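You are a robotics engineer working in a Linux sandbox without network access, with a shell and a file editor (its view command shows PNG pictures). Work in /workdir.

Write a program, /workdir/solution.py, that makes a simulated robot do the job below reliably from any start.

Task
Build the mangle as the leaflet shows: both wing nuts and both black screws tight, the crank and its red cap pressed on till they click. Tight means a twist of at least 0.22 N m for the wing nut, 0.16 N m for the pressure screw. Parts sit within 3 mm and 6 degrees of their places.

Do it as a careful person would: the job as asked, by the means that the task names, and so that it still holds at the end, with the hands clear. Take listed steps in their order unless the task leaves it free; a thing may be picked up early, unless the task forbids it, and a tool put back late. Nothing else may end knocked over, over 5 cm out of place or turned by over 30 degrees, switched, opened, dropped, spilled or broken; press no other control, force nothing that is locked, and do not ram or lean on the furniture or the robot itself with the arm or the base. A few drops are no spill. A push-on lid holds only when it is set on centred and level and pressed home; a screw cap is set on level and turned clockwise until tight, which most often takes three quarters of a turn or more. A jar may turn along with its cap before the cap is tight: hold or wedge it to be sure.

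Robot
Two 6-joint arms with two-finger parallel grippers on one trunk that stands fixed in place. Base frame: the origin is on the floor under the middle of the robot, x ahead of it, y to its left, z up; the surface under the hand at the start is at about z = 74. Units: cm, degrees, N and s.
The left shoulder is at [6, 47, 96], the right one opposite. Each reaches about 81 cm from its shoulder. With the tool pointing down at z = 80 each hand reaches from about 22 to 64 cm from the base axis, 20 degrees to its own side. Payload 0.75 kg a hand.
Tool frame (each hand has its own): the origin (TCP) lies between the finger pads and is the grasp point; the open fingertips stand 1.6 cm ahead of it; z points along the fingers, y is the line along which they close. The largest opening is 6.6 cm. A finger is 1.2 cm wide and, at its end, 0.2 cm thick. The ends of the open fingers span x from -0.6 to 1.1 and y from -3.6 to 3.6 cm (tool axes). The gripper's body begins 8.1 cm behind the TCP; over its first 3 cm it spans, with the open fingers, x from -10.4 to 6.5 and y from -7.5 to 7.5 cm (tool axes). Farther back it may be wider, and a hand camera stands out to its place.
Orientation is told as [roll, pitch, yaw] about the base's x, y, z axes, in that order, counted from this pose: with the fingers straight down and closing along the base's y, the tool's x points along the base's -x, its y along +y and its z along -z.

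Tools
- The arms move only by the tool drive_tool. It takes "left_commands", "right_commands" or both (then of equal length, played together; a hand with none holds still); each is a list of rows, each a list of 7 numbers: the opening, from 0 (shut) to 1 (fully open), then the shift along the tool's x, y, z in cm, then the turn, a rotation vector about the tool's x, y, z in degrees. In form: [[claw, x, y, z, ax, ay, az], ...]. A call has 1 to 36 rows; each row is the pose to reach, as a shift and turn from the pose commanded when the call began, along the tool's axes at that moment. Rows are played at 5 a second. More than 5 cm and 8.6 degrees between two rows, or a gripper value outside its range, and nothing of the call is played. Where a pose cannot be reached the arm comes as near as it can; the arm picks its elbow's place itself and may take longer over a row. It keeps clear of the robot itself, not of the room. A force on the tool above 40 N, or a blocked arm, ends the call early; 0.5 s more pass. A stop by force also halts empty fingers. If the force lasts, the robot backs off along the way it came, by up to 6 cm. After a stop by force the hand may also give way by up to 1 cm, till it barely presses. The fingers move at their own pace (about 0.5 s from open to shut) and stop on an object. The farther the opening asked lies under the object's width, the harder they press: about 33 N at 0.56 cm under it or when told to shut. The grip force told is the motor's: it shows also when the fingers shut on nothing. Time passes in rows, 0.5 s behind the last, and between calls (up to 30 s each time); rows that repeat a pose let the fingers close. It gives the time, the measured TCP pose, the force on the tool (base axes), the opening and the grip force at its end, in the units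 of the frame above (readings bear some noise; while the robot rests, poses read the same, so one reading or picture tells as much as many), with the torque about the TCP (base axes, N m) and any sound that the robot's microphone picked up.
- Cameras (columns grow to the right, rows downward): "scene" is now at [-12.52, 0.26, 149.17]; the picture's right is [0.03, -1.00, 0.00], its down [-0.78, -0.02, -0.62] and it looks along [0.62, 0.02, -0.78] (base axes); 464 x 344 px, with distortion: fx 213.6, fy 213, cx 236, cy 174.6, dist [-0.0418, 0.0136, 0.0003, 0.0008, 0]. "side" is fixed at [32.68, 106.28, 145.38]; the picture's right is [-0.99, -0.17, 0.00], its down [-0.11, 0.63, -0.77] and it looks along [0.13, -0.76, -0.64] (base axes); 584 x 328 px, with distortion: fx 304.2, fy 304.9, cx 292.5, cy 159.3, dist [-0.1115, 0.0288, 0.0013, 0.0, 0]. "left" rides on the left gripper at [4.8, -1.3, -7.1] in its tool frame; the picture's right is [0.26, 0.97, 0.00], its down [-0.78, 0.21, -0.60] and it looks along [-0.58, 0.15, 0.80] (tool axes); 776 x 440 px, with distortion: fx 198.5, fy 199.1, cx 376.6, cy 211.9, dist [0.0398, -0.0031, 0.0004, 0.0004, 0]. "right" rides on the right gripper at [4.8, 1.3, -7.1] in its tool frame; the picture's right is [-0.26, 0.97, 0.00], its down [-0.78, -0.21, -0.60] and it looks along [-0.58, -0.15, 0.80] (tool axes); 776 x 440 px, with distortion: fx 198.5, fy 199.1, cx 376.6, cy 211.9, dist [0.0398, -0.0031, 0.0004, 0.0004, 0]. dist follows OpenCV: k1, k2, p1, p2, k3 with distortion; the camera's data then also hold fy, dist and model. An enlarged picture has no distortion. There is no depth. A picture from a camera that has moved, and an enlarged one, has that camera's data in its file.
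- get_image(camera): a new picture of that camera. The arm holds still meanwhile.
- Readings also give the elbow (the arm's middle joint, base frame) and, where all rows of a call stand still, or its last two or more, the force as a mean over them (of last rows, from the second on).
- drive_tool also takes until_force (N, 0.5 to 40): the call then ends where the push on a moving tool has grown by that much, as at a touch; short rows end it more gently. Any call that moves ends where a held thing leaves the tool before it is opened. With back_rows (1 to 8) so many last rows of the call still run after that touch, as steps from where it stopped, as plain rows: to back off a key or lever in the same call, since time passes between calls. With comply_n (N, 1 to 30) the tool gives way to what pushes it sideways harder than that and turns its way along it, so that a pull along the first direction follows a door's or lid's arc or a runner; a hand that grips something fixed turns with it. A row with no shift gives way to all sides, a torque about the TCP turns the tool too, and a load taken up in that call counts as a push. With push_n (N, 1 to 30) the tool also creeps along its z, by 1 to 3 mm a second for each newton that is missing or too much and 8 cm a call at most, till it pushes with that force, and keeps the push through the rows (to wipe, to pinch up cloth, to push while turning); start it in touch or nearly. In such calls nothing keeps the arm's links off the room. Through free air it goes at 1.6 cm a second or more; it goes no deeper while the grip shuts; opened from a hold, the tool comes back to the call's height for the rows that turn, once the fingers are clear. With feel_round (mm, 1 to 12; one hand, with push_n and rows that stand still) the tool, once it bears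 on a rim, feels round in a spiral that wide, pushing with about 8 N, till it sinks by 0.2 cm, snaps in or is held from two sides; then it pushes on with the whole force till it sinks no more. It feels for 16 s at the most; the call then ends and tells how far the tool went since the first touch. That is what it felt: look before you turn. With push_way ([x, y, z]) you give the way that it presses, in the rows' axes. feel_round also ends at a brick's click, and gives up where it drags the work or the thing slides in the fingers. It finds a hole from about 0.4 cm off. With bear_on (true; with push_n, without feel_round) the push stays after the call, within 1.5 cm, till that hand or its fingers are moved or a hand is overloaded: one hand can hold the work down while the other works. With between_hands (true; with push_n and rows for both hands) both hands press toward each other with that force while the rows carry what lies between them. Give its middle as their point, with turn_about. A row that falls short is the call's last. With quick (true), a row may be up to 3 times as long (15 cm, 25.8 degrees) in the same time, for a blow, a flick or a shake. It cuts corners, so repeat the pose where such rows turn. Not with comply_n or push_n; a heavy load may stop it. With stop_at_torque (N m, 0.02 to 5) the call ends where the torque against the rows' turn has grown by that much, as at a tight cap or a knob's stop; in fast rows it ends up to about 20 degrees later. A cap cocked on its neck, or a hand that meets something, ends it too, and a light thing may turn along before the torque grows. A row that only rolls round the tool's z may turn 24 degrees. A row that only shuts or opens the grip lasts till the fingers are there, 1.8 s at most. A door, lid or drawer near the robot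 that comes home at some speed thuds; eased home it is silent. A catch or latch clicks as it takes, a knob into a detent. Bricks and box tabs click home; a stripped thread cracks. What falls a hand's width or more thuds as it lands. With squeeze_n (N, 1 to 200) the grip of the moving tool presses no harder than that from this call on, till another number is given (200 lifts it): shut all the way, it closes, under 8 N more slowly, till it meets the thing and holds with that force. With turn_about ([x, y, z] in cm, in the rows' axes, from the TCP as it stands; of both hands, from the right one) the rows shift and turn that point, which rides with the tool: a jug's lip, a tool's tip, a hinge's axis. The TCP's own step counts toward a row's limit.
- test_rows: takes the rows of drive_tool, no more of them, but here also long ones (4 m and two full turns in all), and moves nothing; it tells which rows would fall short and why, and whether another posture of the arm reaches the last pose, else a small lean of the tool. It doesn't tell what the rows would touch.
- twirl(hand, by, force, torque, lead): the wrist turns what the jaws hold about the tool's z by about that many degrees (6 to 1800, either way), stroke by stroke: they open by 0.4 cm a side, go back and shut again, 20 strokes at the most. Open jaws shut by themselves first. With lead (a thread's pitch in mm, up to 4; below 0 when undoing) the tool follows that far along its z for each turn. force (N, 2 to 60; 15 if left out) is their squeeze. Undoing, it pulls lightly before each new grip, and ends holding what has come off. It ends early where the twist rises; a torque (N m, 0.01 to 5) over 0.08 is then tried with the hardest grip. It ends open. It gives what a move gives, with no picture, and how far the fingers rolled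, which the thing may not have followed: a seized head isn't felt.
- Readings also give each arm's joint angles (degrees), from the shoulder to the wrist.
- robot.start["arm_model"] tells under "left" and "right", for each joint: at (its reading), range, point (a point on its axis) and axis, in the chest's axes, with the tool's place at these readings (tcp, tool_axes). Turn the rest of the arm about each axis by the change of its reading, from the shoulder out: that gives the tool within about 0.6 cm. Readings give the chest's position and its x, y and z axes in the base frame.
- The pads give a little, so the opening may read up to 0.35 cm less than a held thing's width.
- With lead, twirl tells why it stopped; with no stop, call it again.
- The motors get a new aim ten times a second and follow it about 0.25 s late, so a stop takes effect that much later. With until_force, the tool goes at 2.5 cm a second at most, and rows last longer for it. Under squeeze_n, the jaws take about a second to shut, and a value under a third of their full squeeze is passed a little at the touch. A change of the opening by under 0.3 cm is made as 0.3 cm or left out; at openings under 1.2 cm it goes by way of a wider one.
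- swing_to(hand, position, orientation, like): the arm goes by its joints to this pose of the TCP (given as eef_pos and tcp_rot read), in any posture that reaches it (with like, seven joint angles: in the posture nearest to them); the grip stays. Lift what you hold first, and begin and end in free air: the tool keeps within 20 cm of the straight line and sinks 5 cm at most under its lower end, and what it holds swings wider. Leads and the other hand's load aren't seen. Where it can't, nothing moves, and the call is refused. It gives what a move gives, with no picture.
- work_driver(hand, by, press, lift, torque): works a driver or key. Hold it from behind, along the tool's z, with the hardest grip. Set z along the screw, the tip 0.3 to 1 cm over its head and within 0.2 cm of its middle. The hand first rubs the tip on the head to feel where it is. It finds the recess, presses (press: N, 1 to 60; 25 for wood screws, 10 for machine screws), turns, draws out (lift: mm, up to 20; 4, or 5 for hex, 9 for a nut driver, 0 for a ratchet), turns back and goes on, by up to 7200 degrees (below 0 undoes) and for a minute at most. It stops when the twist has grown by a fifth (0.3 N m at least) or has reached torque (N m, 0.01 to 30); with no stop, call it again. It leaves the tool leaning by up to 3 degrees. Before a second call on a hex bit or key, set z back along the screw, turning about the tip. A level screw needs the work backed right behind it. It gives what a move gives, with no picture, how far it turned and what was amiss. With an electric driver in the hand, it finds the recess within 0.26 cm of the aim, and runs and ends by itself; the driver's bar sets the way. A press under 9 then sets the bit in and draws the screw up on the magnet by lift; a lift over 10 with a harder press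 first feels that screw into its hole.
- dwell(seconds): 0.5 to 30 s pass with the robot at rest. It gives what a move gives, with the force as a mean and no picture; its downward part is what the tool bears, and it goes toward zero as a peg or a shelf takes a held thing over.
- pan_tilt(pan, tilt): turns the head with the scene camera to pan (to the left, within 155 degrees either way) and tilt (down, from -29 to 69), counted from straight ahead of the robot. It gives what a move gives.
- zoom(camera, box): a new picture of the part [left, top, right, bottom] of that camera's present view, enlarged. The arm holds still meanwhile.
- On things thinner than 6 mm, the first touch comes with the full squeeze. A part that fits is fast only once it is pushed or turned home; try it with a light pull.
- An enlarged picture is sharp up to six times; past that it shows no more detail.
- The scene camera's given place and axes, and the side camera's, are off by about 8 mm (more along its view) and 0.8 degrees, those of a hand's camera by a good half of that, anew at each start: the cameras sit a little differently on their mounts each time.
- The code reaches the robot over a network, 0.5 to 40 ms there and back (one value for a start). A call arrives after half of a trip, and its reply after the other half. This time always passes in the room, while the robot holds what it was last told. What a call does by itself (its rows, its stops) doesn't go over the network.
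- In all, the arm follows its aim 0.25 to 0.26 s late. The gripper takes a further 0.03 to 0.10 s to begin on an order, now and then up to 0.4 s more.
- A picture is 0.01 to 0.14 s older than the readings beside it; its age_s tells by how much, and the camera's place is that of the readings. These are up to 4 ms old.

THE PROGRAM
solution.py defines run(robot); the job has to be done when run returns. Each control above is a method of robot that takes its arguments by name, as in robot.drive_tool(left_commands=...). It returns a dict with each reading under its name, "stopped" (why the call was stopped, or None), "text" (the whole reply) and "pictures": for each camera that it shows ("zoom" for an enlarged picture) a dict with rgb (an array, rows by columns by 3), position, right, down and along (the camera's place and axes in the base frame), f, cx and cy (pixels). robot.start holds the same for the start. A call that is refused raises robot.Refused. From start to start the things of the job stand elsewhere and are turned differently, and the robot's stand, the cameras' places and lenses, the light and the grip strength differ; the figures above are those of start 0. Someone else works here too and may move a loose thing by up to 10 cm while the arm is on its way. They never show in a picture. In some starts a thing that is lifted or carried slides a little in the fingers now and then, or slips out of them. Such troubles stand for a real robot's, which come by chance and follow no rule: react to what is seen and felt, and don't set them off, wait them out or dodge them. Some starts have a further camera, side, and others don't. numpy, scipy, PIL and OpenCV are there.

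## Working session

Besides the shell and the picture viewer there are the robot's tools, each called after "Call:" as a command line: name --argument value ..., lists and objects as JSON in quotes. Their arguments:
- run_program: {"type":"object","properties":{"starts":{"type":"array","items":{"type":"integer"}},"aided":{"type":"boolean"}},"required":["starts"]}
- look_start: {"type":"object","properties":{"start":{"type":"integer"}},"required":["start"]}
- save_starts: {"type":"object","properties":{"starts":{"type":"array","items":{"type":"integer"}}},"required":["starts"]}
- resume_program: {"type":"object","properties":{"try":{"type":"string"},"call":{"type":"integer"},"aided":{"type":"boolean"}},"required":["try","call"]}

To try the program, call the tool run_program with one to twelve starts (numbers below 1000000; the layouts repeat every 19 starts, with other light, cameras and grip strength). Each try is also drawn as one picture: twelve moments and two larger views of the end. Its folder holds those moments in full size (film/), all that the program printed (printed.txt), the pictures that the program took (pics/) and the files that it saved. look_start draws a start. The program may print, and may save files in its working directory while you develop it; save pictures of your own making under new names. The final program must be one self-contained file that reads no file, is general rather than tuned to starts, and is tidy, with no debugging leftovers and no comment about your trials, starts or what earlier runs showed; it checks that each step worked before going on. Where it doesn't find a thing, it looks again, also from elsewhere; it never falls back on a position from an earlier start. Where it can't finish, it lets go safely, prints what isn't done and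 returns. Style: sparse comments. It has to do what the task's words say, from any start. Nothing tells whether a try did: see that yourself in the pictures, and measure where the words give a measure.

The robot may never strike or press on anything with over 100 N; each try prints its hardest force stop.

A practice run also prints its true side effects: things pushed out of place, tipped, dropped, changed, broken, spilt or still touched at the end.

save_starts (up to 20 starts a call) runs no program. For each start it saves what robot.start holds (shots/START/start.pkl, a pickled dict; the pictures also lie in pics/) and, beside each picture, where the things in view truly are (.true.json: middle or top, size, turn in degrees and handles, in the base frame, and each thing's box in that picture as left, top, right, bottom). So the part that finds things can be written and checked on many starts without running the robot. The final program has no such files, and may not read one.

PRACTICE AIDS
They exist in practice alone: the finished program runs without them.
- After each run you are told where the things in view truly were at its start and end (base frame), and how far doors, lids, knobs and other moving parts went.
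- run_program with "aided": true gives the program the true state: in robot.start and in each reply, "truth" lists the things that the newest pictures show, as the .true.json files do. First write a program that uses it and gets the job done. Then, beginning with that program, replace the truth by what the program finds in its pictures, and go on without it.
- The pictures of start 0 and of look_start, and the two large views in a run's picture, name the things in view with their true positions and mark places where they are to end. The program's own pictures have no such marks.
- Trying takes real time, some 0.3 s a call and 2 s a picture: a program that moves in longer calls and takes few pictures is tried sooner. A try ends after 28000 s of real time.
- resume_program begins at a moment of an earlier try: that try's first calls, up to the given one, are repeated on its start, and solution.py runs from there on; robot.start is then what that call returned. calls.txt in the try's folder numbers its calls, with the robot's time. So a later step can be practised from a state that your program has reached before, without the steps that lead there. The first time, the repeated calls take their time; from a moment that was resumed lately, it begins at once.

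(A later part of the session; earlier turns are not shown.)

```bash
cd /workdir/dev; ls; wc -l *.py; cat hands.py
```

```text
__pycache__
an.py
arm.py
bak
bl
build.py
cage.py
cal3.pkl
cam8.pkl
clean_077.txt
dl
dl.py
drive.py
droptest.py
e1.py
ed.py
ex.py
exp.py
fliptest.py
found13.pkl
fr3.pkl
frameP.pkl
geo.py
hands.py
harness.py
job.py
job_old.py
lg
manual.py
mosaic.py
off.py
pfit.py
plot.py
rests.py
rs
seat.py
shapes.py
sheet.py
show.py
simwalk.py
slips.py
stk
t1.py
t10.py
t11.py
t12.py
t13.py
t14.py
t15.py
t16.py
t17.py
t18.py
t19.py
t2.py
t20.py
t21.py
t22.py
t23.py
t24.py
t25.py
t26.py
t27.py
t3.py
t30.py
t4.py
t40.py
t41.py
t42.py
t43.py
t44.py
t45.py
t46.py
t47.py
t48.py
t49.py
t5.py
t50.py
t51.py
t52.py
t53.py
t54.py
t55.py
t6.py
t60.py
t61.py
t62.py
t7.py
t70.py
t71.py
t72.py
t73.py
t74.py
t75.py
t76.py
t8.py
t9.py
tows.pkl
tows.py
truth.py
tx
views13.pkl
vis.py
walk.py
wk
world.py
    43 an.py
   345 arm.py
    12 build.py
    13 cage.py
    24 dl.py
    26 drive.py
    43 droptest.py
    45 e1.py
     4 ed.py
    87 ex.py
    12 exp.py
    13 fliptest.py
   163 geo.py
   736 hands.py
   106 harness.py
   667 job.py
   307 job_old.py
    18 manual.py
    17 mosaic.py
     9 off.py
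    73 pfit.py
    12 plot.py
    27 rests.py
    15 seat.py
   197 shapes.py
    18 sheet.py
     5 show.py
    47 simwalk.py
    17 slips.py
    22 t1.py
    34 t10.py
    32 t11.py
    55 t12.py
    30 t13.py
    18 t14.py
    47 t15.py
    15 t16.py
    30 t17.py
    15 t18.py
    13 t19.py
    16 t2.py
    11 t20.py
    18 t21.py
    45 t22.py
     9 t23.py
     8 t24.py
    19 t25.py
    10 t26.py
    10 t27.py
    58 t3.py
    10 t30.py
     9 t4.py
    18 t40.py
    12 t41.py
     8 t42.py
    14 t43.py
    27 t44.py
    12 t45.py
     4 t46.py
    12 t47.py
    12 t48.py
     4 t49.py
    13 t5.py
    16 t50.py
    17 t51.py
    17 t52.py
     6 t53.py
    15 t54.py
     8 t55.py
    24 t6.py
    19 t60.py
     8 t61.py
    15 t62.py
    38 t7.py
    14 t70.py
    25 t71.py
    20 t72.py
    15 t73.py
    17 t74.py
    14 t75.py
     6 t76.py
    10 t8.py
    11 t9.py
    13 tows.py
    21 truth.py
   433 vis.py
   240 walk.py
   353 world.py
  5146 total
from arm import *

# ---------------------------------------------------------------- finding, taking and setting down

ROUND = [(0, 0, yaw) for yaw in range(0, 360, 20)]
ACROSS_X, ACROSS_Y = [(0, 0, 90), (0, 0, -90)], [(0, 0, 0), (0, 0, 180)]

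# squeeze, height of the fingertips, and the places and bearings of the grasps
HOLDS = {
    'pan': (40, 0.6, [(0, y, yaw) for yaw in (0, 180) for y in (-4.85, 4.85)]),
    'brass bearing': (20, 0.9, ACROSS_X),
    'red bearing': (20, 1.1, ACROSS_X),
    'drive roller': (40, -1.0, ACROSS_Y),
    'blue roller': (40, -1.0, ACROSS_Y),
    'spring': (15, 1.3, ROUND),
    'button': (20, 0.55, ROUND),
    'top bar': (40, 0.3, ACROSS_Y),
    'wing nut': (25, 0.3, ACROSS_Y),
    'screw': (25, KNOB_Z + 0.05, [(0, 0, yaw) for yaw in range(0, 360, 60)]),
    'block': (40, 1.4, ACROSS_Y),
    'board': (40, 0.15, [(0, 1.1, 0), (0, 1.1, 180)]),
    'crank': (40, 0.35, [(0, 0, 180)]),
    'cap': (40, 0.25, ROUND),
}
FLANGES = [(k * 0.985, 0, yaw) for k in (1, -1) for yaw in (0, 180)]
MORE_HOLDS = {
    'pan': [(x, k * 4.85, yaw) for x in (-4, 4) for k in (1, -1) for yaw in (0, 180)]
    + [(k * 8.35, 0, yaw) for k in (1, -1) for yaw in (90, -90)],
    'brass bearing': FLANGES, 'red bearing': FLANGES, 'wing nut': [(0, 0, yaw) for yaw in (25, -25, 155, -155, 90, -90)],
    'crank': [(0, 0, 0)], 'board': [(x, 1.1, yaw) for x in (-2.5, 2.5) for yaw in (0, 180)],
}
LEANS = (0, 12, 24, 35, 45, -12, -24, -35, -45)
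FITTING_LEANS = {'pan': (15,), 'drive roller': (15,), 'blue roller': (15,), 'crank': (-20, -30), 'cap': (-20, -30)}
PADS = shift(PAD_X, 0, TIP - 0.6)
OVERTURNED = shift(0, 0, 0.97) @ turn(0, 180, 0)
IN_SLOTS = ('brass bearing', 'red bearing', 'spring', 'button')


def span(name, G):
    """How wide a thing is between the pads."""
    return {'pan': 0.3, 'top bar': 2.6, 'screw': 3.15, 'crank': 2.3}.get(name) or np.ptp(KINDS[name].shape.vertices @ G[:3, 1])


def widths(name, T, P, turns):
    """How wide a thing at T is between the pads of a tool at P, with the tool turned about the vertical."""
    if name == 'pan':
        return np.full(len(turns), span(name, inv(T) @ P))
    solids = (apply(T, solid)[:, :2] - (P @ PADS)[:2, 3] for solid in KINDS[name].shape.solids)
    rims = (p[ConvexHull(p).vertices] @ (1, 1j) for p in solids)
    points = np.concatenate([np.linspace(p, np.roll(p, 1), 25).ravel() for p in rims])
    across = np.outer(np.exp(-1j * np.radians(yaw_of(P[:, 1:]) + np.array(turns))), points)
    return np.array([np.ptp(np.r_[0, p.real[np.abs(p.imag) < 0.65]]) for p in across])


def steady(name, T, G):
    """Whether a thing meets the pads squarely; else it turns as they close."""
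    found = widths(name, T, T @ G, (0, -8, 8))
    return found[0] < found.min() + 0.03


def grasp(x, y, tip, yaw, lean=0.0, pad=PAD_X):
    """The tool's pose, in a thing's frame, with the fingertips at a height."""
    return upright(x, y, tip + 0.6, yaw, lean) @ shift(-pad, 0, 0.6 - TIP)


END_GRASPS = [OVERTURNED @ grasp(k * 10.5, 0.1, 0.33, 90 - 90 * j, -45 * j * k) for j in (1, -1) for k in (1, -1)]


def grasps(name):
    """The grasps for fitting a thing."""
    _, tip, places = HOLDS[name]
    leans = (0, 12, 24) if name in IN_SLOTS else FITTING_LEANS.get(name, (0,))
    found = [grasp(x, y, tip + 0.004 * abs(lean) * (tip < 1.5 and KINDS[name].size < 6), yaw, lean,
                   0.0 if name in ('wing nut', 'screw') else PAD_X) for lean in leans for x, y, yaw in places]
    return [turn(roll, 0, 0) @ G for roll in (0, 12, -12, 24, -24, 34, -34) for G in found] if 'roller' in name else found


def shifting_grasps(name, T, lean):
    """The grasps on a thing, however it lies, that lean so far from the vertical."""
    _, tip, places = HOLDS[name]
    found = []
    for x, y, yaw in places + MORE_HOLDS.get(name, []):
        P = upright(x, y, tip + 0.6, yaw)
        up = (T @ P)[2]
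        if abs(up[1]) < 0.45:
            P = P @ turn(0, math.degrees(math.atan2(-up[0], -up[2])) - lean, 0)
            found.append(pose(T[2, :3] * (0.004 * abs(lean) + max(TABLE + 0.85 - up[3], 0))) @ P @ shift(-PAD_X, 0, 0.6 - TIP))
    return found


def rough_grasps(name, T, lean):
    """Grasps on a small thing from all sides, and from those at which it is narrowest."""
    if KINDS[name].size > 6:
        return []
    x, y, z = apply(T, (4.76, 0, 4.6) if name == 'crank' else (0, 0, HOLDS[name][1] + 0.6))
    yaws = yaw_of(T[:, 2:]) + np.arange(0, 360, 5)
    found = widths(name, T, grasp(x, y, z, 0), yaws)
    narrowest = (found == ndimage.minimum_filter1d(found, 7, mode='wrap')) & (np.ptp(found) > 0.1)
    yaws = yaws[(narrowest | (np.arange(len(yaws)) % 3 == 0)) & (found < OPEN - 1)]
    found = [inv(T) @ grasp(x, y, max(z - 0.6, TABLE + 0.25) + 0.004 * abs(lean), yaw, lean) for yaw in yaws]
    return [G for G in found if span(name, G) < OPEN - 1 and all(
        finger.distance(apply(inv(P), KINDS[name].cloud)).min() > 0.15 for finger, P in fingers(G, span(name, G) + 0.9))]


def standing(kind, rest, G):
    """The turn about its own axis with which a thing in a grasp can be set down in a pose of rest, or None."""
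    spins = range(0, 360, kind.period) if kind.period else (0, 90 - yaw_of(G[:, 1:]), 270 - yaw_of(G[:, 1:]))
    ups = ((S, kind.rests[rest][2] @ S @ G) for S in (turn(0, 0, spin) for spin in spins))
    return next((S for S, up in ups if abs(up[1]) < 0.15 and up[2] < -0.53), None)


def turning_grasps(name, T, rests):
    """The grasps with which a thing can be turned far, from how it lies into one of some poses of rest."""
    return [G for make in (shifting_grasps, rough_grasps) for lean in (45, -45) if rests for G in make(name, T, lean)
            if any(standing(KINDS[name], rest, G) is not None for rest in rests) and steady(name, T, G)]


def undoing(T, P):
    """The poses of a tool at P that backs a screw at T out of the first turn of its thread."""
    return [T @ shift(0, 0, 0.003 * a) @ turn(0, 0, a) @ inv(T) @ P for a in range(8, 97, 8)]


def swivel_arc(place, G):
    """The tool's poses as a board that is held by one end comes down from standing on the other, and swivels in the pads."""
    k, pivot = np.sign(G[0, 3]), shift(PAD_X, 0, TIP - 0.3)
    foot, way = shift(-k * 11.8, 0, 0), -k * np.sign(G[1, 1])
    return [place @ foot @ turn(0, -k * (80 - 77 * s), 0) @ inv(foot) @ G @ pivot @ turn(0, 90 * way * s, 0) @ inv(pivot)
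            for s in np.linspace(0, 1, 13)]


def backed(T, distance):
    return T @ shift(0, 0, -distance)


class Hands:
    def __init__(self, robot):
        self.robot, self.world = robot, World()
        self.left, self.right = (Arm(robot, side, self.world) for side in ('left', 'right'))
        self.busy, self.scene_tint = None, None
        self.unrest, self.dice = 0.0, np.random.default_rng(0)

    def tell(self, text):
        print(f'{max(self.left.reply["time"], self.right.reply["time"]):5.0f} s  {text}')

    def use(self, arm):
        """Gives one arm the room above the table."""
        if self.busy not in (None, arm):
            self.stand_aside(self.busy)
        self.busy = arm

    def stand_aside(self, arm, far=False):
        k = 1 if arm is self.left else -1
        arm.travel(upright(15, k * 78, 108, k * 70) if far else upright(35, k * 43, 104))
        self.busy = None

    def overview(self):
        """The whole table as the scene camera sees it, with both arms out of its way."""
        for arm in sorted((self.left, self.right), key=lambda a: a is not self.busy):
            self.stand_aside(arm, far=True)
        self.robot.pan_tilt(pan=14, tilt=52)
        whole = View(self.robot.get_image(camera='scene')['pictures']['scene'])
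        tiles = []
        for near, far in ((21, 50), (45, 78)):
            for y in range(-38, 90, 30):
                uv = whole.project(apply(inv(whole.told), box(near, far, y - 18, y + 18, TABLE, TABLE + 2)))
                window = np.r_[np.maximum(uv.min(0), 0), np.minimum(uv.max(0), (whole.w, whole.h))]
                if (window[2:] - window[:2]).min() > 25:
                    tiles.append(View(self.robot.zoom(camera='scene', box=[int(v) for v in window])['pictures']['zoom']))
        if self.scene_tint is None:
            self.scene_tint = table_tint(whole, whole.told)
        view = View(stitch(whole, tiles), self.scene_tint)
        return Sight(view, self.world.head, whole.told, inv(whole.told) @ view.told)

    def survey(self):
        world, whole = self.world, self.overview()
        world.outline_table(whole)
        world.take_stock(whole, LARGE)
        if not world.all('frame'):
            raise Trouble('the frame is not to be seen')
        world.calibrate()
        world.outline_leaflet(whole)
        world.take_stock(whole, SMALL)
        world.calibrate()
        self.log('survey', whole, world.things)  #DBG
        middle = apply(world.frame.T, (0, 0, 6))
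        small = np.mean([t.T[:3, 3] for t in world.things if t.kind.size < 6] or [middle], axis=0)
        for arm, aims in ((self.right, (0.6 * middle + 0.4 * small, small, 0.3 * middle + 0.7 * small)),
                          (self.left, (middle + (0, 12, 0), middle, middle))):
            best = 0.0
            for aim, roll, lean in zip(aims, (0, 70, -70), (35, 15, 45)):
                self.face(arm, aim, 30, lean, roll)
                sight = arm.look()
                fit = find_mount(sight.view, inv(arm.told_mount), arm.opening)
                if fit.score > best:
                    best, arm.mount = fit.score, inv(fit.T)
                if arm.tint is None:
                    arm.tint = table_tint(sight.view, sight.camera)
                sight.view.balance(arm.tint)
                sight.lens, sight.screens = arm.mount, fingers(inv(arm.mount), arm.opening)
                self.register(sight, world.things)
                world.take_stock(sight, middle=aim, half=22)
                self.log(f'calibrate {arm.side} mount {fit.score:.2f} {np.round(arm.errors, 1)}', sight, world.things)  #DBG
        world.outline_table(whole)
        world.outline_leaflet(whole)

    def face(self, arm, point, distance, lean=30, roll=0, bearing=None):
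        """Points the hand's camera at a place, from as near to the asked side as the arm can."""
        self.use(arm)
        if bearing is None:
            bearing = math.degrees(math.atan2(*(point - arm.chain.base)[1::-1]))
        cloud = self.world.cloud(arm=arm)
        for more, farther in ((m, f) for f in (0, 6, 12, 20) for m in (0, 10, 20, 30)):
            T = upright(*point, bearing, min(lean + more, 60)) @ turn(0, 0, roll) @ shift(-2.5, 0, 7 - distance - farther)
            if arm.solve(T, slack=2) is not None and arm.room(T, cloud, OPEN, arm.load()).min() > 3:
                return arm.travel(T, OPEN)
        raise Trouble('no place to look from')

    def glance(self, arm, point, half, *view):
        """A picture of a place from a side, or None if the hand does not get there."""
        try:
            self.face(arm, point, *view)
            return arm.look(point, half)
        except Bump:
            self.back_off()
        except Trouble:
            pass

    def register(self, sight, things):
        """Fits the things on the table that are well in view, the largest first, and learns from them."""
        for thing in sorted((t for t in things if t.mark and t.name != 'rack'), key=lambda t: -len(t.kind.cloud)):
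            X = inv(sight.camera) @ thing.T
            if X[2, 3] < 3 or sight.view.f[0] * thing.kind.size / np.linalg.norm(X[:3, 3]) < 11:
                continue
            prior = self.world.leeway(sight, X, 0.25, 1.5)
            radius = 3 * math.sqrt(np.linalg.inv(prior).diagonal()[:3].max())
            if radius > 0.5 * thing.kind.size + 0.6:
                continue
            fit = self.world.track(sight, thing, prior, radius)
            if fit.score > 0.33 and fit.count > 60:
                self.world.note(sight, thing, fit)
                if radius > 1.5:
                    self.world.calibrate()
        self.world.calibrate()

    def sight_of(self, arm, thing, margin):
        return arm.look(apply(thing.T, thing.shape.middle), 0.5 * np.linalg.norm(thing.kind.high - thing.kind.low) + margin)

    def spot(self, arm, thing, reach=1.6, turned=None):
        """Finds a thing on the table exactly, from where the hand is. False if it is not near its place."""
        kind = thing.kind
        sight = self.sight_of(arm, thing, reach + 1)
        step = 12 if kind.size < 6 else 4
        count = round((turned or step) / step)
        yaws, rest = step * np.arange(-count, count + 1), pose(thing.T[2, 3] * EZ, thing.T[:3, :3])
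        own = [t for t in self.world.things if t is thing or t.within(thing) and thing.name != 'frame']
        score, fit = self.world.find(sight, kind, apply(thing.T, thing.shape.middle), reach, own, yaws, rest)
        if score < 0.3:
            self.log(f'spot weak {score:.2f}')  #DBG
< truncated lines 454-677 >
...ates, place))

    def can_shift(self, thing, arms=None, place=None):
        T = thing.T if place is None else place
        return any(self.options(arm, thing, shifting_grasps(thing.name, T, lean), T, True)
                   for lean in LEANS for arm in arms or (self.left, self.right))

    def landing(self, arm, thing, place, cloud, opening):
        """The tool's pose for setting a thing down; one that has turned far in the pads rights itself on the table."""
        poses = (place @ blend(inv(thing.seat), thing.grasp, share) for share in (0, 0.5, 1))
        return next((T for T in poses if self.rate(arm, T, cloud, opening, hover=4.0, slack=0.5) is not None), None)

    def set_down(self, arm, thing, place, opening):
        """Sets a held thing on the table."""
        cloud = self.world.cloud(self.world.parts_of(thing))
        for look in (True, False):
            T = self.landing(arm, thing, place, cloud, opening)
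            if T is None:
                return False
            droop = max(np.min(apply(place, thing.shape.vertices)[:, 2]) - np.min(apply(T @ thing.seat, thing.shape.vertices)[:, 2]), 0)
            if look:
                arm.travel(self.above(arm, T, 3.5 + droop))
                self.holds(arm, thing)
        arm.line(raised(T, 0.7 + droop))
        arm.line(raised(T, -0.1), 0.3)
        arm.settle(raised(T, -0.1), 0.2, tries=1)
        seen = arm.T @ inv(T) @ place
        arm.grip(opening)
        thing.lay(levelled(seen, place))
        arm.line(backed(arm.T, 4.0))
        return True

    def put_back(self, arm, thing):
        """Sets a held thing down to take it anew: a roller where it lay, a screw on its side, others at a free place."""
        cloud = self.world.cloud(self.world.parts_of(thing))
        opening = min(span(thing.name, thing.grasp) + 0.9, OPEN)
        places = [thing.source] if 'roller' in thing.name and thing.source[2, 3] < TABLE + 3 else []
        for rest in thing.kind.on_table:
            found, merits = self.free_places(thing, rest)
            places += list(found[np.argsort(-merits)[:600]])
        tries = (place for place in places if self.landing(arm, thing, place, cloud, opening) is not None)
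        if not any(self.set_down(arm, thing, place, opening) for place in islice(tries, 3)):
            raise Trouble(f'no place to set down the {thing.name}')

    def holds(self, arm, thing, sight=None):
        """Checks that a thing is still in the hand, and finds how it sits there."""
        if arm.opening < max(thing.width - 0.55, 0.08):
            raise Lost
        sight, seat = sight or self.sight_of(arm, thing, 1.0), thing.seat
        A, along = carry(inv(seat)), 0.005 if thing.kind.size > 5 else 0.04
        loose, tight = (np.linalg.inv(A @ np.diag(s) ** 2 @ A.T) for s in ([0.25, 0.04, 0.2, 1.0, 4.0, 1.0],
                                                                         [along, 0.03, 0.04, 0.4, 0.6, 0.4]))
        fit, slid = self.world.track(sight, thing, tight, 0.1), [self.world.track(sight, thing, loose, 0.35)]
        for tilt in (-45, -30, -15, 15, 30, 45) if max(fit.score, slid[0].score) < 0.33 else ():
            thing.seat = PADS @ turn(0, tilt, 0) @ inv(PADS) @ seat
            slid.append(self.world.track(sight, thing, loose, 0.5))
        slid, thing.seat = max(slid, key=lambda f: f.score * (f.count > 0.5 * fit.count)), seat
        self.log(f'holds {thing.name} {fit.score:.2f} {untwist(sight.lens @ fit.T @ inv(thing.seat))} {slid.score:.2f} {untwist(sight.lens @ slid.T @ inv(thing.seat))}', sight, [thing], slid if slid.score > fit.score + 0.06 else fit)  #DBG
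        if slid.score > fit.score + (0.06 if thing.kind.size > 5 else 0.025):
            fit = slid
        if fit.score > 0.25:
            thing.seat = sight.lens @ fit.T

    def back_off(self):
        """Draws the working hand back after a stop."""
        arm = self.busy or self.left
        self.log('back off')  #DBG
        self.tell(f'The {arm.side} hand backs off.')
        with suppress(Bump, Lost, Trouble):
            if not arm.load() and arm.opening < 4:
                arm.grip(arm.opening + 1.0)
            straight = not arm.load() and arm.solve(backed(arm.T, 3), slack=0.4) is not None
            arm.line(backed(arm.T, 3) if straight else self.above(arm, arm.T, 3))

    def persist(self, thing, action, what):
        """Repeats an action till it works, with ever more varied plans, and looks for the thing whenever it is lost."""
        for attempt in range(11):
            self.unrest = 0.4 * min(max(attempt - 1, 0), 5)
            try:
                if action():
                    self.unrest = 0.0
                    return
            except (Bump, Barred) as error:
                self.log(f'note {error!r}')  #DBG
                self.back_off()
            except Lost as lost:
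                self.regain(lost.args[0] if lost.args else thing)
        raise Trouble(f'could not {what} the {thing.name}')

    def plan_overturn(self, board):
        """The arm, grasp, opening, place and way down to it for turning a board back on its underside, or None."""
        cloud = self.world.cloud([board])
        ways = [(arm, G, opening) for arm in (self.left, self.right) for _, G, opening in self.options(arm, board, END_GRASPS)]
        places, merits = self.free_places(board, 0)
        for n, (arm, G, opening) in product(np.argsort(-merits)[:400], ways):
            arc = swivel_arc(places[n], G)
            if all(self.rate(arm, P, cloud, 5.0, hover=3.0) is not None for P in arc[::-3]):
                return arm, G, opening, places[n], arc
        return None

    def overturn(self, board, arm, G, opening, place, arc):
        if self.take(arm, board, G, opening):
            arm.travel(self.above(arm, arc[0], 3.0))
            self.holds(arm, board)
            arm.line(arc[0], 0.7)
            arm.grip(0, 8)
            arm.trace(arc, False)
            arm.grip(5.0)
            board.lay(place)
            arm.line(backed(arm.T, 3.0))
            if not self.examine(arm, board):
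                raise Lost
        return board.T[2, 2] > 0

    def side_up(self, arm, board):
        """The two sides of a board look alike, but for the bevel at the corners of its tongue. In doubt it counts as overturned."""
        sides, scores = sorted((board.T, board.T @ OVERTURNED), key=lambda T: -T[2, 2]), np.zeros(2)
        for k in (1, -1):
            corner = apply(board.T, (k * 8.5, 3.0, 0.5))
            for bearing in (math.degrees(math.atan2(*(board.T[:2, :2] @ (-k, -0.6))[::-1])), None):
                sight = self.glance(arm, corner, 3.5, 12, 35, 0, bearing)
                if sight:
                    others = self.world.screens(sight, [board])
                    fits = [self.world.polish(sight, board.kind, T, others, 0.4) for T in sides]
                    scores = np.maximum(scores, [fit.score for fit in fits])
                    self.log(f'side {bearing} {[(round(f.score, 2), f.count) for f in fits]}', sight, [board], fits[0])  #DBG
                    break
        board.lay(sides[int(scores[0] < scores[1] + 0.07)])

    def drag(self, thing):
        """Presses the shut fingers on a thing that no grasp gets at, and draws it to where it has more room."""
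        cloud, own = self.world.cloud(self.world.parts_of(thing)), apply(thing.T, thing.kind.cloud)
        others, middle = cKDTree(cloud), apply(thing.T, thing.shape.middle)
        ways = [rot((0, 0, a)) @ EX * 7 for a in range(0, 360, 20)]
        ways = [way for way in ways if self.world.inland(middle + way)[0] > 3]
        ways.sort(key=lambda way: -sum(min(others.query(own + s * way)[0].min(), 8 * s) / s for s in (0.15, 0.3, 0.6, 1)))
        for way, along in product(ways[:4], (0, 0.35, -0.35, 0.7, -0.7)):
            spot = middle + along * thing.kind.size * thing.T[:3, 0]
            apart = np.linalg.norm((own - spot)[:, :2], axis=1)
            spot[2] = own[apart < apart.min() + 0.7, 2].max()
            touches = [upright(*spot, yaw, lean) @ shift(-PAD_X, 0, -TIP) for _, _, yaw in ROUND for lean in (0, 20, 40)]
            found = [(min(values), arm, T) for arm in (self.left, self.right) for T in touches
                     for values in [[self.rate(arm, P, cloud, 0.0) for P in (T, pose(way) @ T)]] if None not in values]
            if found:
                break
        else:
            raise Trouble(f'no way to move the {thing.name}')
        _, arm, T = max(found, key=lambda f: f[0])
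        self.use(arm)
        arm.travel(backed(T, 5), 0.0)
        arm.line(raised(T, 0.5))
        arm.trace([pose(s * way - depth * EZ) @ T for depth, s in [(0, 0), (0.4, 0)] + [(0.7, s / 8) for s in range(9)]], False)
        self.log(f'drag {thing.name} {arm.side} {way} {along} lean {angle(T[:3, 2], -EZ):.0f} {(arm.T - T)[:3, 3] - way} f {arm.force}')  #DBG
        arm.line(self.above(arm, arm.T, 3.0))
        thing.lay(pose(0.8 * way) @ thing.T)
        if not self.examine(arm, thing):
            raise Lost

    def shift_thing(self, thing, usable, **wishes):
        """Moves a thing to another place on the table; where it may not have come to lie as planned, looks at it."""
        def action():
            if isinstance(thing.host, Arm):
                self.put_back(thing.host, thing)
            plan = thing.name == 'board' and thing.T[2, 2] < -0.9 and self.plan_overturn(thing)
            if plan:
                self.log(f'overturn {plan[0].side} {plan[3][:3, 3]}')  #DBG
                return self.overturn(thing, *plan)
            plan = self.plan_shift(thing, usable, **wishes)
            if plan is None:
                return self.drag(thing)
            arm, G, opening, place = plan
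            self.log(f'shift {thing.name} by {arm.side} to {np.round(place[:2, 3])} {yaw_of(place):.0f} lean {angle((thing.T @ G)[:3, 2], -EZ):.0f} tilt {angle(thing.T[:3, 2], EZ):.0f} to {angle(place[:3, 2], EZ):.0f} span {widths(thing.name, thing.T, thing.T @ G, [0])[0]:.1f} {span(thing.name, G):.1f}')  #DBG
            sure = min(thing.T[2, 2], place[2, 2]) > 0.99 and steady(thing.name, thing.T, G)
            done = self.take(arm, thing, G, opening) and self.set_down(arm, thing, place, opening)
            if not sure and thing.mark and thing.kind.size < 6 and not self.examine(arm, thing):
                raise Lost
            return done
        self.persist(thing, action, 'move')

    def bring(self, thing, wanted):
        """Shifts a thing till its fitter can take it with one of the wanted grasps; gives those it can."""
        for _ in range(12):
            found = self.options(self.fitter(thing), thing, wanted)
            if found:
                return found
            self.shift_thing(thing, lambda place: self.options(self.fitter(thing), thing, wanted, place, True))
        raise Trouble(f'the {thing.name} could not be brought within reach')

    def examine(self, arm, thing):
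        """Finds how a thing lies near its known place, from above and from the side that the frame leaves free."""
        world, middle, sights = self.world, apply(thing.T, thing.shape.middle), []
        x, y, _ = apply(inv(world.frame.T), middle)
        free = yaw_of(world.frame.T) + math.degrees(math.atan2(-y, -x * (abs(x) > 10))) if 1 < math.hypot(x, y) < 25 else None
        for views in ([(0, 0, None)], [(40, 0, free), (40, 90, None)]):
            tries = (self.glance(arm, middle, thing.kind.size + 4.5, thing.kind.size + 13, *view) for view in views)
            sights += islice(filter(None, tries), 1)
        if not sights:
            return False
        score = world.search(sights, thing, middle, 2.5)
        for sight in sights:  #DBG
            self.log(f'search {thing.name} {score:.2f} {thing.T[:3, 3]} {thing.T[2, :3]} {world.values}', sight, [thing])  #DBG
        if score > 0.33 and thing.name == 'cap':
            world.find_bore(sights, thing)
            self.log(f'bore {world.values}')  #DBG
        if score > 0.33 and thing.name == 'board':
            self.side_up(arm, thing)
        if score > 0.33 and thing.name != 'frame' and world.touches(thing, thing.T):
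            world.find_perch(sights[0], thing)
            self.log(f'search perch {thing.T[:3, 3]} {thing.T[2, :3]}', sights[0], [thing])  #DBG
        return score > 0.33

    def recover(self, thing):
        """Looks for a thing that has left the hand or its place: nearby, then all over the table."""
        world, arm = self.world, self.busy or self.left
        where = arm.trail if thing.carried_by(arm) else thing.T
        thing.lay(flat(*where[:2, 3], thing.kind.rests[0][2, 3], yaw_of(thing.T)))
        last = thing.T[:3, 3]
        self.log(f'recover {thing.name} near {last}')  #DBG
        if arm.opening < OPEN - 0.5:
            arm.grip(min(arm.opening + 1.0, OPEN))
        for place, view in self.lookouts(thing, last):
            arm = min((self.left, self.right), key=lambda a: np.linalg.norm(place - a.chain.base) - 15 * (a is arm))
            sight = self.glance(arm, place, 12 + thing.kind.size, *view)
            score = world.search([sight], thing, place, 14) if sight else 0
            self.log(f'search {thing.name} {score:.2f} {thing.T[:3, 3]} {thing.T[2, :3]}')  #DBG
            if score > 0.27 and self.examine(arm, thing):
                return True
        return False

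    def lookouts(self, thing, last):
        """Places to look at for a thing, and from where: near its last place, where the head finds it, and round the frame."""
        frame, distance = self.world.frame, 16 + thing.kind.size
        yield last, (distance, 15, 0)
        yield last, (distance + 2, 15, 90)
        if self.world.search([self.overview()], thing, np.array([48.0, 22.0]), (26, 72)) >= 0.3:
            yield thing.T[:3, 3], (distance + 4, 15, 0)
        yield last, (distance + 6, 15, -90)
        sides = [(apply(frame.T, (x, y, 0)), yaw_of(frame.T) + a) for x, y, a in ((0, -8, 90), (0, 8, -90), (15, 0, 180), (-15, 0, 0))]
        for place, bearing in sorted(sides, key=lambda side: np.linalg.norm(side[0] - last)):
            yield place, (distance + 4, 25, 0, bearing)
        yield last, (distance + 8, 15, 45)

    def regain(self, thing):
        arm, frame = self.busy or self.left, self.world.frame
        self.tell(f'The {thing.name} has slipped from the fingers.' if thing.host is arm else f'Looking for the {thing.name}.')
        for other in [t for t in self.world.things if t.host is arm and t is not thing]:
            self.put_back(arm, other)
        if thing.host is arm and thing.source[2, 3] > TABLE + 8 and gap(arm.trail @ thing.seat, thing.source)[0] < 12:
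            thing.attach(frame, inv(frame.T) @ thing.source)
        if isinstance(thing.host, Thing) and thing.within(frame):
            self.back_off()
            if self.inspect(arm, thing) > 0.3:
                return
        if not self.recover(thing):
            raise Trouble(f'lost the {thing.name}')
```

```bash
cd /workdir/dev; sed -n 236,462p hands.py
```

```text
            if radius > 0.5 * thing.kind.size + 0.6:
                continue
            fit = self.world.track(sight, thing, prior, radius)
            if fit.score > 0.33 and fit.count > 60:
                self.world.note(sight, thing, fit)
                if radius > 1.5:
                    self.world.calibrate()
        self.world.calibrate()

    def sight_of(self, arm, thing, margin):
        return arm.look(apply(thing.T, thing.shape.middle), 0.5 * np.linalg.norm(thing.kind.high - thing.kind.low) + margin)

    def spot(self, arm, thing, reach=1.6, turned=None):
        """Finds a thing on the table exactly, from where the hand is. False if it is not near its place."""
        kind = thing.kind
        sight = self.sight_of(arm, thing, reach + 1)
        step = 12 if kind.size < 6 else 4
        count = round((turned or step) / step)
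        yaws, rest = step * np.arange(-count, count + 1), pose(thing.T[2, 3] * EZ, thing.T[:3, :3])
        own = [t for t in self.world.things if t is thing or t.within(thing) and thing.name != 'frame']
        score, fit = self.world.find(sight, kind, apply(thing.T, thing.shape.middle), reach, own, yaws, rest)
        if score < 0.3:
            self.log(f'spot weak {score:.2f}')  #DBG
            fit = self.world.polish(sight, kind, thing.T, self.world.screens(sight, own))
        self.log(f'spot {thing.name} {score:.2f} edges {fit.score:.2f}', sight, [thing], fit)  #DBG
        expected = gap(sight.camera @ fit.T, thing.T)[0] < 0.6
        if score < 0.45 and (fit.score < (0.27 if expected else 0.4) or fit.count < 60):
            return False
        self.adopt(sight, thing, fit)
        return True

    def locate(self, arm, guesses=()):
        """Finds the frame exactly from where the hand is, at its known place or near one of some guesses."""
        world, frame, sight = self.world, self.world.frame, arm.look()
        tries = []
        for mark in [frame.mark] + [Mark(F) for F in guesses]:
            frame.mark = mark
            X = inv(sight.camera) @ frame.T
            prior = world.leeway(sight, X, 0.5, 2.0) if guesses else 2 * world.leeway(sight, X, 0.12, 0.4)
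            tries.append((world.track(sight, frame, prior, 0.8 if guesses else 0.4), mark))
        fit, frame.mark = max(tries, key=lambda t: t[0].score)
        before = arm.T  #DBG
        if fit.score > 0.37 and fit.count > 300 or fit.score > 0.52 and fit.count > 200:
            self.adopt(sight, frame, fit)
        elif guesses or fit.score < 0.22 and fit.count > 150:
            self.log(f'locate failed {fit.score:.2f} n {fit.count}', sight, [frame], fit)  #DBG
            raise Lost(frame)
        else:
            self.recall(arm)
        self.log(f'locate {fit.score:.2f} n {fit.count} fix {untwist(inv(before) @ arm.T)}', sight, [frame], fit)  #DBG
        return sight

    def recall(self, arm):
        """Takes the arm's true pose from its sighting of the frame in the most similar posture."""
        frame = self.world.frame
        known = [(q, X) for rig, q, X, _, _, mark in self.world.sightings if rig is arm and mark is frame.mark]
        q, X = min(known, key=lambda k: np.abs(k[0] - arm.q).max(), default=(arm.q + 99, None))
        if np.abs(q - arm.q).max() < 25:
            arm.fix = frame.T @ inv(arm.forward(q) @ X)

    def inspect(self, arm, thing, guesses=()):
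        """Finds how a thing sits in the frame: near its known place, or near one of some guesses. Gives the score."""
        self.locate(arm)
        known = thing.seat
        sight = self.sight_of(arm, thing, 1.0 + max([gap(known, T)[0] + 1 for T in guesses], default=0))
        tries = []
        for thing.seat in [known, *guesses]:
            A = carry(pose(R=(inv(thing.T) @ self.world.frame.T)[:3, :3]))
            play = np.array([0.15, 0.15, 0.3, 2.0, 2.0, 1.5]) * (1 if thing.seat is known else 3)
            tries.append(self.world.track(sight, thing, np.linalg.inv(A @ np.diag(play) ** 2 @ A.T), 3 * play[0]))
        fit = max(tries, key=lambda f: f.score * min(f.count / 60, 1) + 0.08 * (f is tries[0]))
        seat, thing.seat = inv(thing.host.T) @ sight.camera @ fit.T, known
        self.log(f'inspect {thing.name} {fit.score:.2f} n {fit.count} off {(seat - thing.seat)[:3, 3]} {rotvec(seat @ inv(thing.seat))} of {np.array([f.score for f in tries])}', sight, [thing], fit)  #DBG
        if fit.score > 0.3:
            thing.seat = seat
        return fit.score

    def adopt(self, sight, thing, fit):
        """Takes a fit as a thing's place on the table, and as the arm's true pose hereabouts."""
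        seen = sight.camera @ fit.T
        if not thing.kind.period:
            spin = turn(0, 0, yaw_of(inv(seen) @ thing.T))
            fit.T, seen = fit.T @ spin, seen @ spin
        d, w = gap(thing.T, levelled(seen, thing.T))
        if thing.mark is None or d > 0.35 or w * thing.kind.size > 15 or not self.world.sighted(thing.mark):
            thing.lay(levelled(seen, thing.T))
        self.world.note(sight, thing, fit)
        self.world.calibrate(1)
        sight.rig.fix = thing.T @ inv(sight.camera @ fit.T) @ sight.rig.fix

    def rate(self, arm, T, cloud, opening, load=(), hover=6.0, slack=1.0):
        """How good a pose is to go down to: None if it is out of reach or too close to other things."""
        if arm.spare(T) < slack:
            return None
        qs = [arm.solve(P, slack=slack) for P in (T, backed(T, hover))]
        if any(q is None or abs(q[4]) < 12 or abs(q[3]) > 125 for q in qs):
            return None
        room = np.min([arm.room(backed(T, d), cloud, opening, load) for d in (0, hover / 2, hover)], axis=0)
        if room[0] < 0.5 or room[1] < 0.2:
            return None
        return (min(room[0], 2.5) + 2 * min(room[1], 1.0) + 0.5 * min(arm.spare(T), 4) - angle(T[:3, 2], -EZ) / 15
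                - (abs(qs[0][5]) / 110) ** 2 + self.unrest * self.dice.normal())

    def options(self, arm, thing, candidates, place=None, first=False):
        """The grasps that can be made on a thing, the best first, each with the opening to come with."""
        cloud = self.world.cloud(self.world.parts_of(thing) if thing.name != 'block' else [thing])
        found = []
        for G in candidates:
            for extra in (1.8, 0.9):
                opening = min(span(thing.name, G) + extra, OPEN)
                value = self.rate(arm, (thing.T if place is None else place) @ G, cloud, opening)
                if value is not None:
                    found.append((value + extra, G, opening))
            if found and first:
                break
        return sorted(found, key=lambda f: -f[0])

    def take(self, arm, thing, G, opening):
        """Grips a thing and lifts it a little. False if it has to be planned anew."""
        self.use(arm)
        planned = thing.T @ G
        views = [backed(planned, h) @ shift(x, 0, 0) for h, x in ((11, 6), (8, 7), (10, 0), (8, 0)) if thing.kind.size > 5]
        cloud, wide = self.world.cloud(), max(opening, 4.6)
        arm.travel(next((P for P in views if arm.solve(P) is not None and arm.room(P, cloud, wide).min() > 1.5),
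                        backed(planned, 6)), wide)
        if not (self.inspect(arm, thing) > 0.3 if thing.within(self.world.frame) else self.spot(arm, thing)):
            raise Lost
        T = thing.T @ G
        if gap(T, planned)[0] > 1.5 or self.rate(arm, T, self.world.cloud([thing]), opening, slack=0.4) is None:
            return False
        arm.claw = opening / OPEN
        clear = min(TIP - apply(inv(G), thing.shape.vertices)[:, 2].min(), 2.0) + 0.5
        if views:
            arm.line(backed(T, 6))
        arm.line(backed(T, clear))
        arm.settle(backed(T, clear), 0.15, tries=2)
        arm.line(backed(T, 0.3), 0.6)
        arm.settle(T, 0.08, tries=3)
        arm.claw = 0.0
        arm.relax(0.6, squeeze_n=HOLDS[thing.name][0])
        self.log(f'take {thing.name} {arm.side} miss {np.round(untwist(inv(T) @ arm.T), 2)} opening {arm.opening} settle {arm.misses}')  #DBG
        if not max(widths(thing.name, thing.T, T, range(-30, 31, 10)).min() - 0.45, 0.08) < arm.opening < span(thing.name, G) + 0.45:
            arm.grip(opening)
            arm.line(backed(T, 6))
            return False
        seat = inv(G)
        seat[[0, 2], 3] += (inv(arm.T) @ T)[[0, 2], 3]
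        thing.source, thing.grasp, thing.width, free = thing.T, G, arm.opening, thing.host is None
        thing.attach(arm, seat)
        if thing.name == 'screw' and not free and thing.source[2, 3] > TABLE + 8:
            arm.trace(undoing(thing.T, arm.T), False)
        up, back, cloud = self.above(arm, arm.T, 4.0), backed(arm.T, 4.0), self.world.cloud(arm=arm)
        rooms = [min(arm.room(blend(arm.T, P, s), cloud, arm.opening, arm.load()).min() for s in (0.5, 1)) for P in (up, back)]
        arm.line(back if free and rooms[0] < min(rooms[1] - 0.3, 0) and arm.reaches(back) else up)
        return True

    def above(self, arm, T, height):
        """A pose straight above another, or drawn in toward the shoulder where the reach ends."""
        inward = unit((arm.chain.base - T[:3, 3]) * (1, 1, 0))
        poses = (pose(inward * d + height * EZ) @ T for d in np.arange(0, 6, 0.5))
        return next((P for P in poses if arm.solve(P, slack=0.4, fixed=True) is not None), T)

    def free_map(self, points):
        """A function that gives the distance of places on the table from some points and from the edge."""
        low, size = np.array([10, -70]), np.array([320, 720])
        taken = np.ones(size, bool)
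        cells = np.round((points[:, :2] - low) * 4).astype(int)
        taken[tuple(cells[((cells >= 0) & (cells < size)).all(1)].T)] = False
        grid = np.moveaxis(np.mgrid[:size[0], :size[1]], 0, 2).reshape(-1, 2) / 4 + low
        free = np.minimum(ndimage.distance_transform_edt(taken) / 4, self.world.inland(grid).reshape(size) + 0.7)
        return lambda p: free[tuple(np.moveaxis(np.clip(np.round((p[..., :2] - low) * 4).astype(int), 0, size - 1), -1, 0))]

    def fitter(self, thing):
        """The arm that puts a thing in."""
        return self.right if thing.name in ('crank', 'cap') else self.left

    def free_places(self, thing, rest, avoid=None, leftward=0.0):
        """Poses on the table where a thing would lie clear of all others, and how handy they are for its fitter."""
        kind, cloud = thing.kind, self.world.cloud(self.world.parts_of(thing))
        free = self.free_map(cloud if avoid is None else np.vstack([cloud, avoid]))
        tall = cloud[cloud[:, 2] > TABLE + 8]
        grid = np.mgrid[22:64:1.5, -36:96:1.5].reshape(2, -1).T
        spare = 60.0 - np.linalg.norm(grid - self.fitter(thing).chain.base[:2], axis=1)
        apart = cKDTree(tall[:, :2]).query(grid)[0]
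        merit = (0.6 * np.minimum(spare - 0.3 * kind.size, 3.5) + 0.4 * np.minimum(apart, 11) + leftward * np.minimum(grid[:, 1], 70)
                 - 0.02 * np.linalg.norm(grid - thing.T[:2, 3], axis=1) - 0.2 * np.maximum(spare - 32, 0))
        poses, merits = [], []
        for yaw in range(0, 360, 30 if kind.size < 6 else 15):
            lying = turn(0, 0, yaw) @ kind.rests[rest]
            outline = apply(lying, kind.cloud)[:, :2]
            outline = outline[np.unique(np.round(outline / 0.8), axis=0, return_index=True)[1]]
            room = free(grid[:, None] + outline).min(1)
            poses.append(np.tile(lying, ((room > 1.8).sum(), 1, 1)))
            poses[-1][:, :2, 3] = grid[room > 1.8]
            merits.append((merit + 0.7 * np.minimum(room, 4))[room > 1.8])
        return np.vstack(poses), np.concatenate(merits)

    def plan_shift(self, thing, usable, **wishes):
        """Chooses an arm, a grasp and a place for a thing, with the thing as near to upright as can be.
        The place is a usable one, or one where it can be turned further, or else one from which its fitter can go on."""
        kind, upright_now = thing.kind, thing.T[2, 2] > 0.99
        for any_way in (False, True):
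            makers = [shifting_grasps, rough_grasps] if any_way or not upright_now else [shifting_grasps]
            every = [(value - 2 * (not square) - (make is rough_grasps), arm, G, opening)
                     for make in makers for lean in LEANS + (50, 56) * any_way for candidates in [make(thing.name, thing.T, lean)]
                     for arm in (self.left, self.right)
                     for value, G, opening in self.options(arm, thing, candidates)[:5 if upright_now else None]
                     for square in [steady(thing.name, thing.T, G)] if square or upright_now or any_way]
            for rest in sorted(kind.on_table, key=lambda n: -kind.rests[n][2, 2]):
                fair = [(*way, S) for way in every for S in [standing(kind, rest, way[2])] if S is not None]
                plan = fair and self.match_place(thing, fair, *self.free_places(thing, rest, **wishes), usable)
                if plan:
                    return plan
        return None

    def match_place(self, thing, ways, places, merits, usable):
        cloud = self.world.cloud(self.world.parts_of(thing))
        values = np.full((len(ways), len(places) + 1), -np.inf)
        for row, (value, arm, G, _, S) in zip(values[:, :-1], ways):
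            tools = places @ (S @ G)
            spare = arm.chain.upper + arm.chain.fore - np.linalg.norm(tools[:, :3] @ (0, 0, -arm.chain.hand, 1) - arm.chain.base, axis=1)
            aim = np.einsum('ij,ij->i', tools[:, :2, 0], places[:, :2, 3] - arm.chain.base[:2]) / (81 - spare)
            row[spare > 1.3] = (0.6 * value + merits + 0.4 * np.minimum(spare, 4) - 0.5 * aim)[spare > 1.3]
        for test in (lambda place: usable(place) or self.can_turn(thing, place),
                     lambda place: self.can_shift(thing, [self.fitter(thing)], place)):
            left = values.copy()
            for _ in range(200):
```

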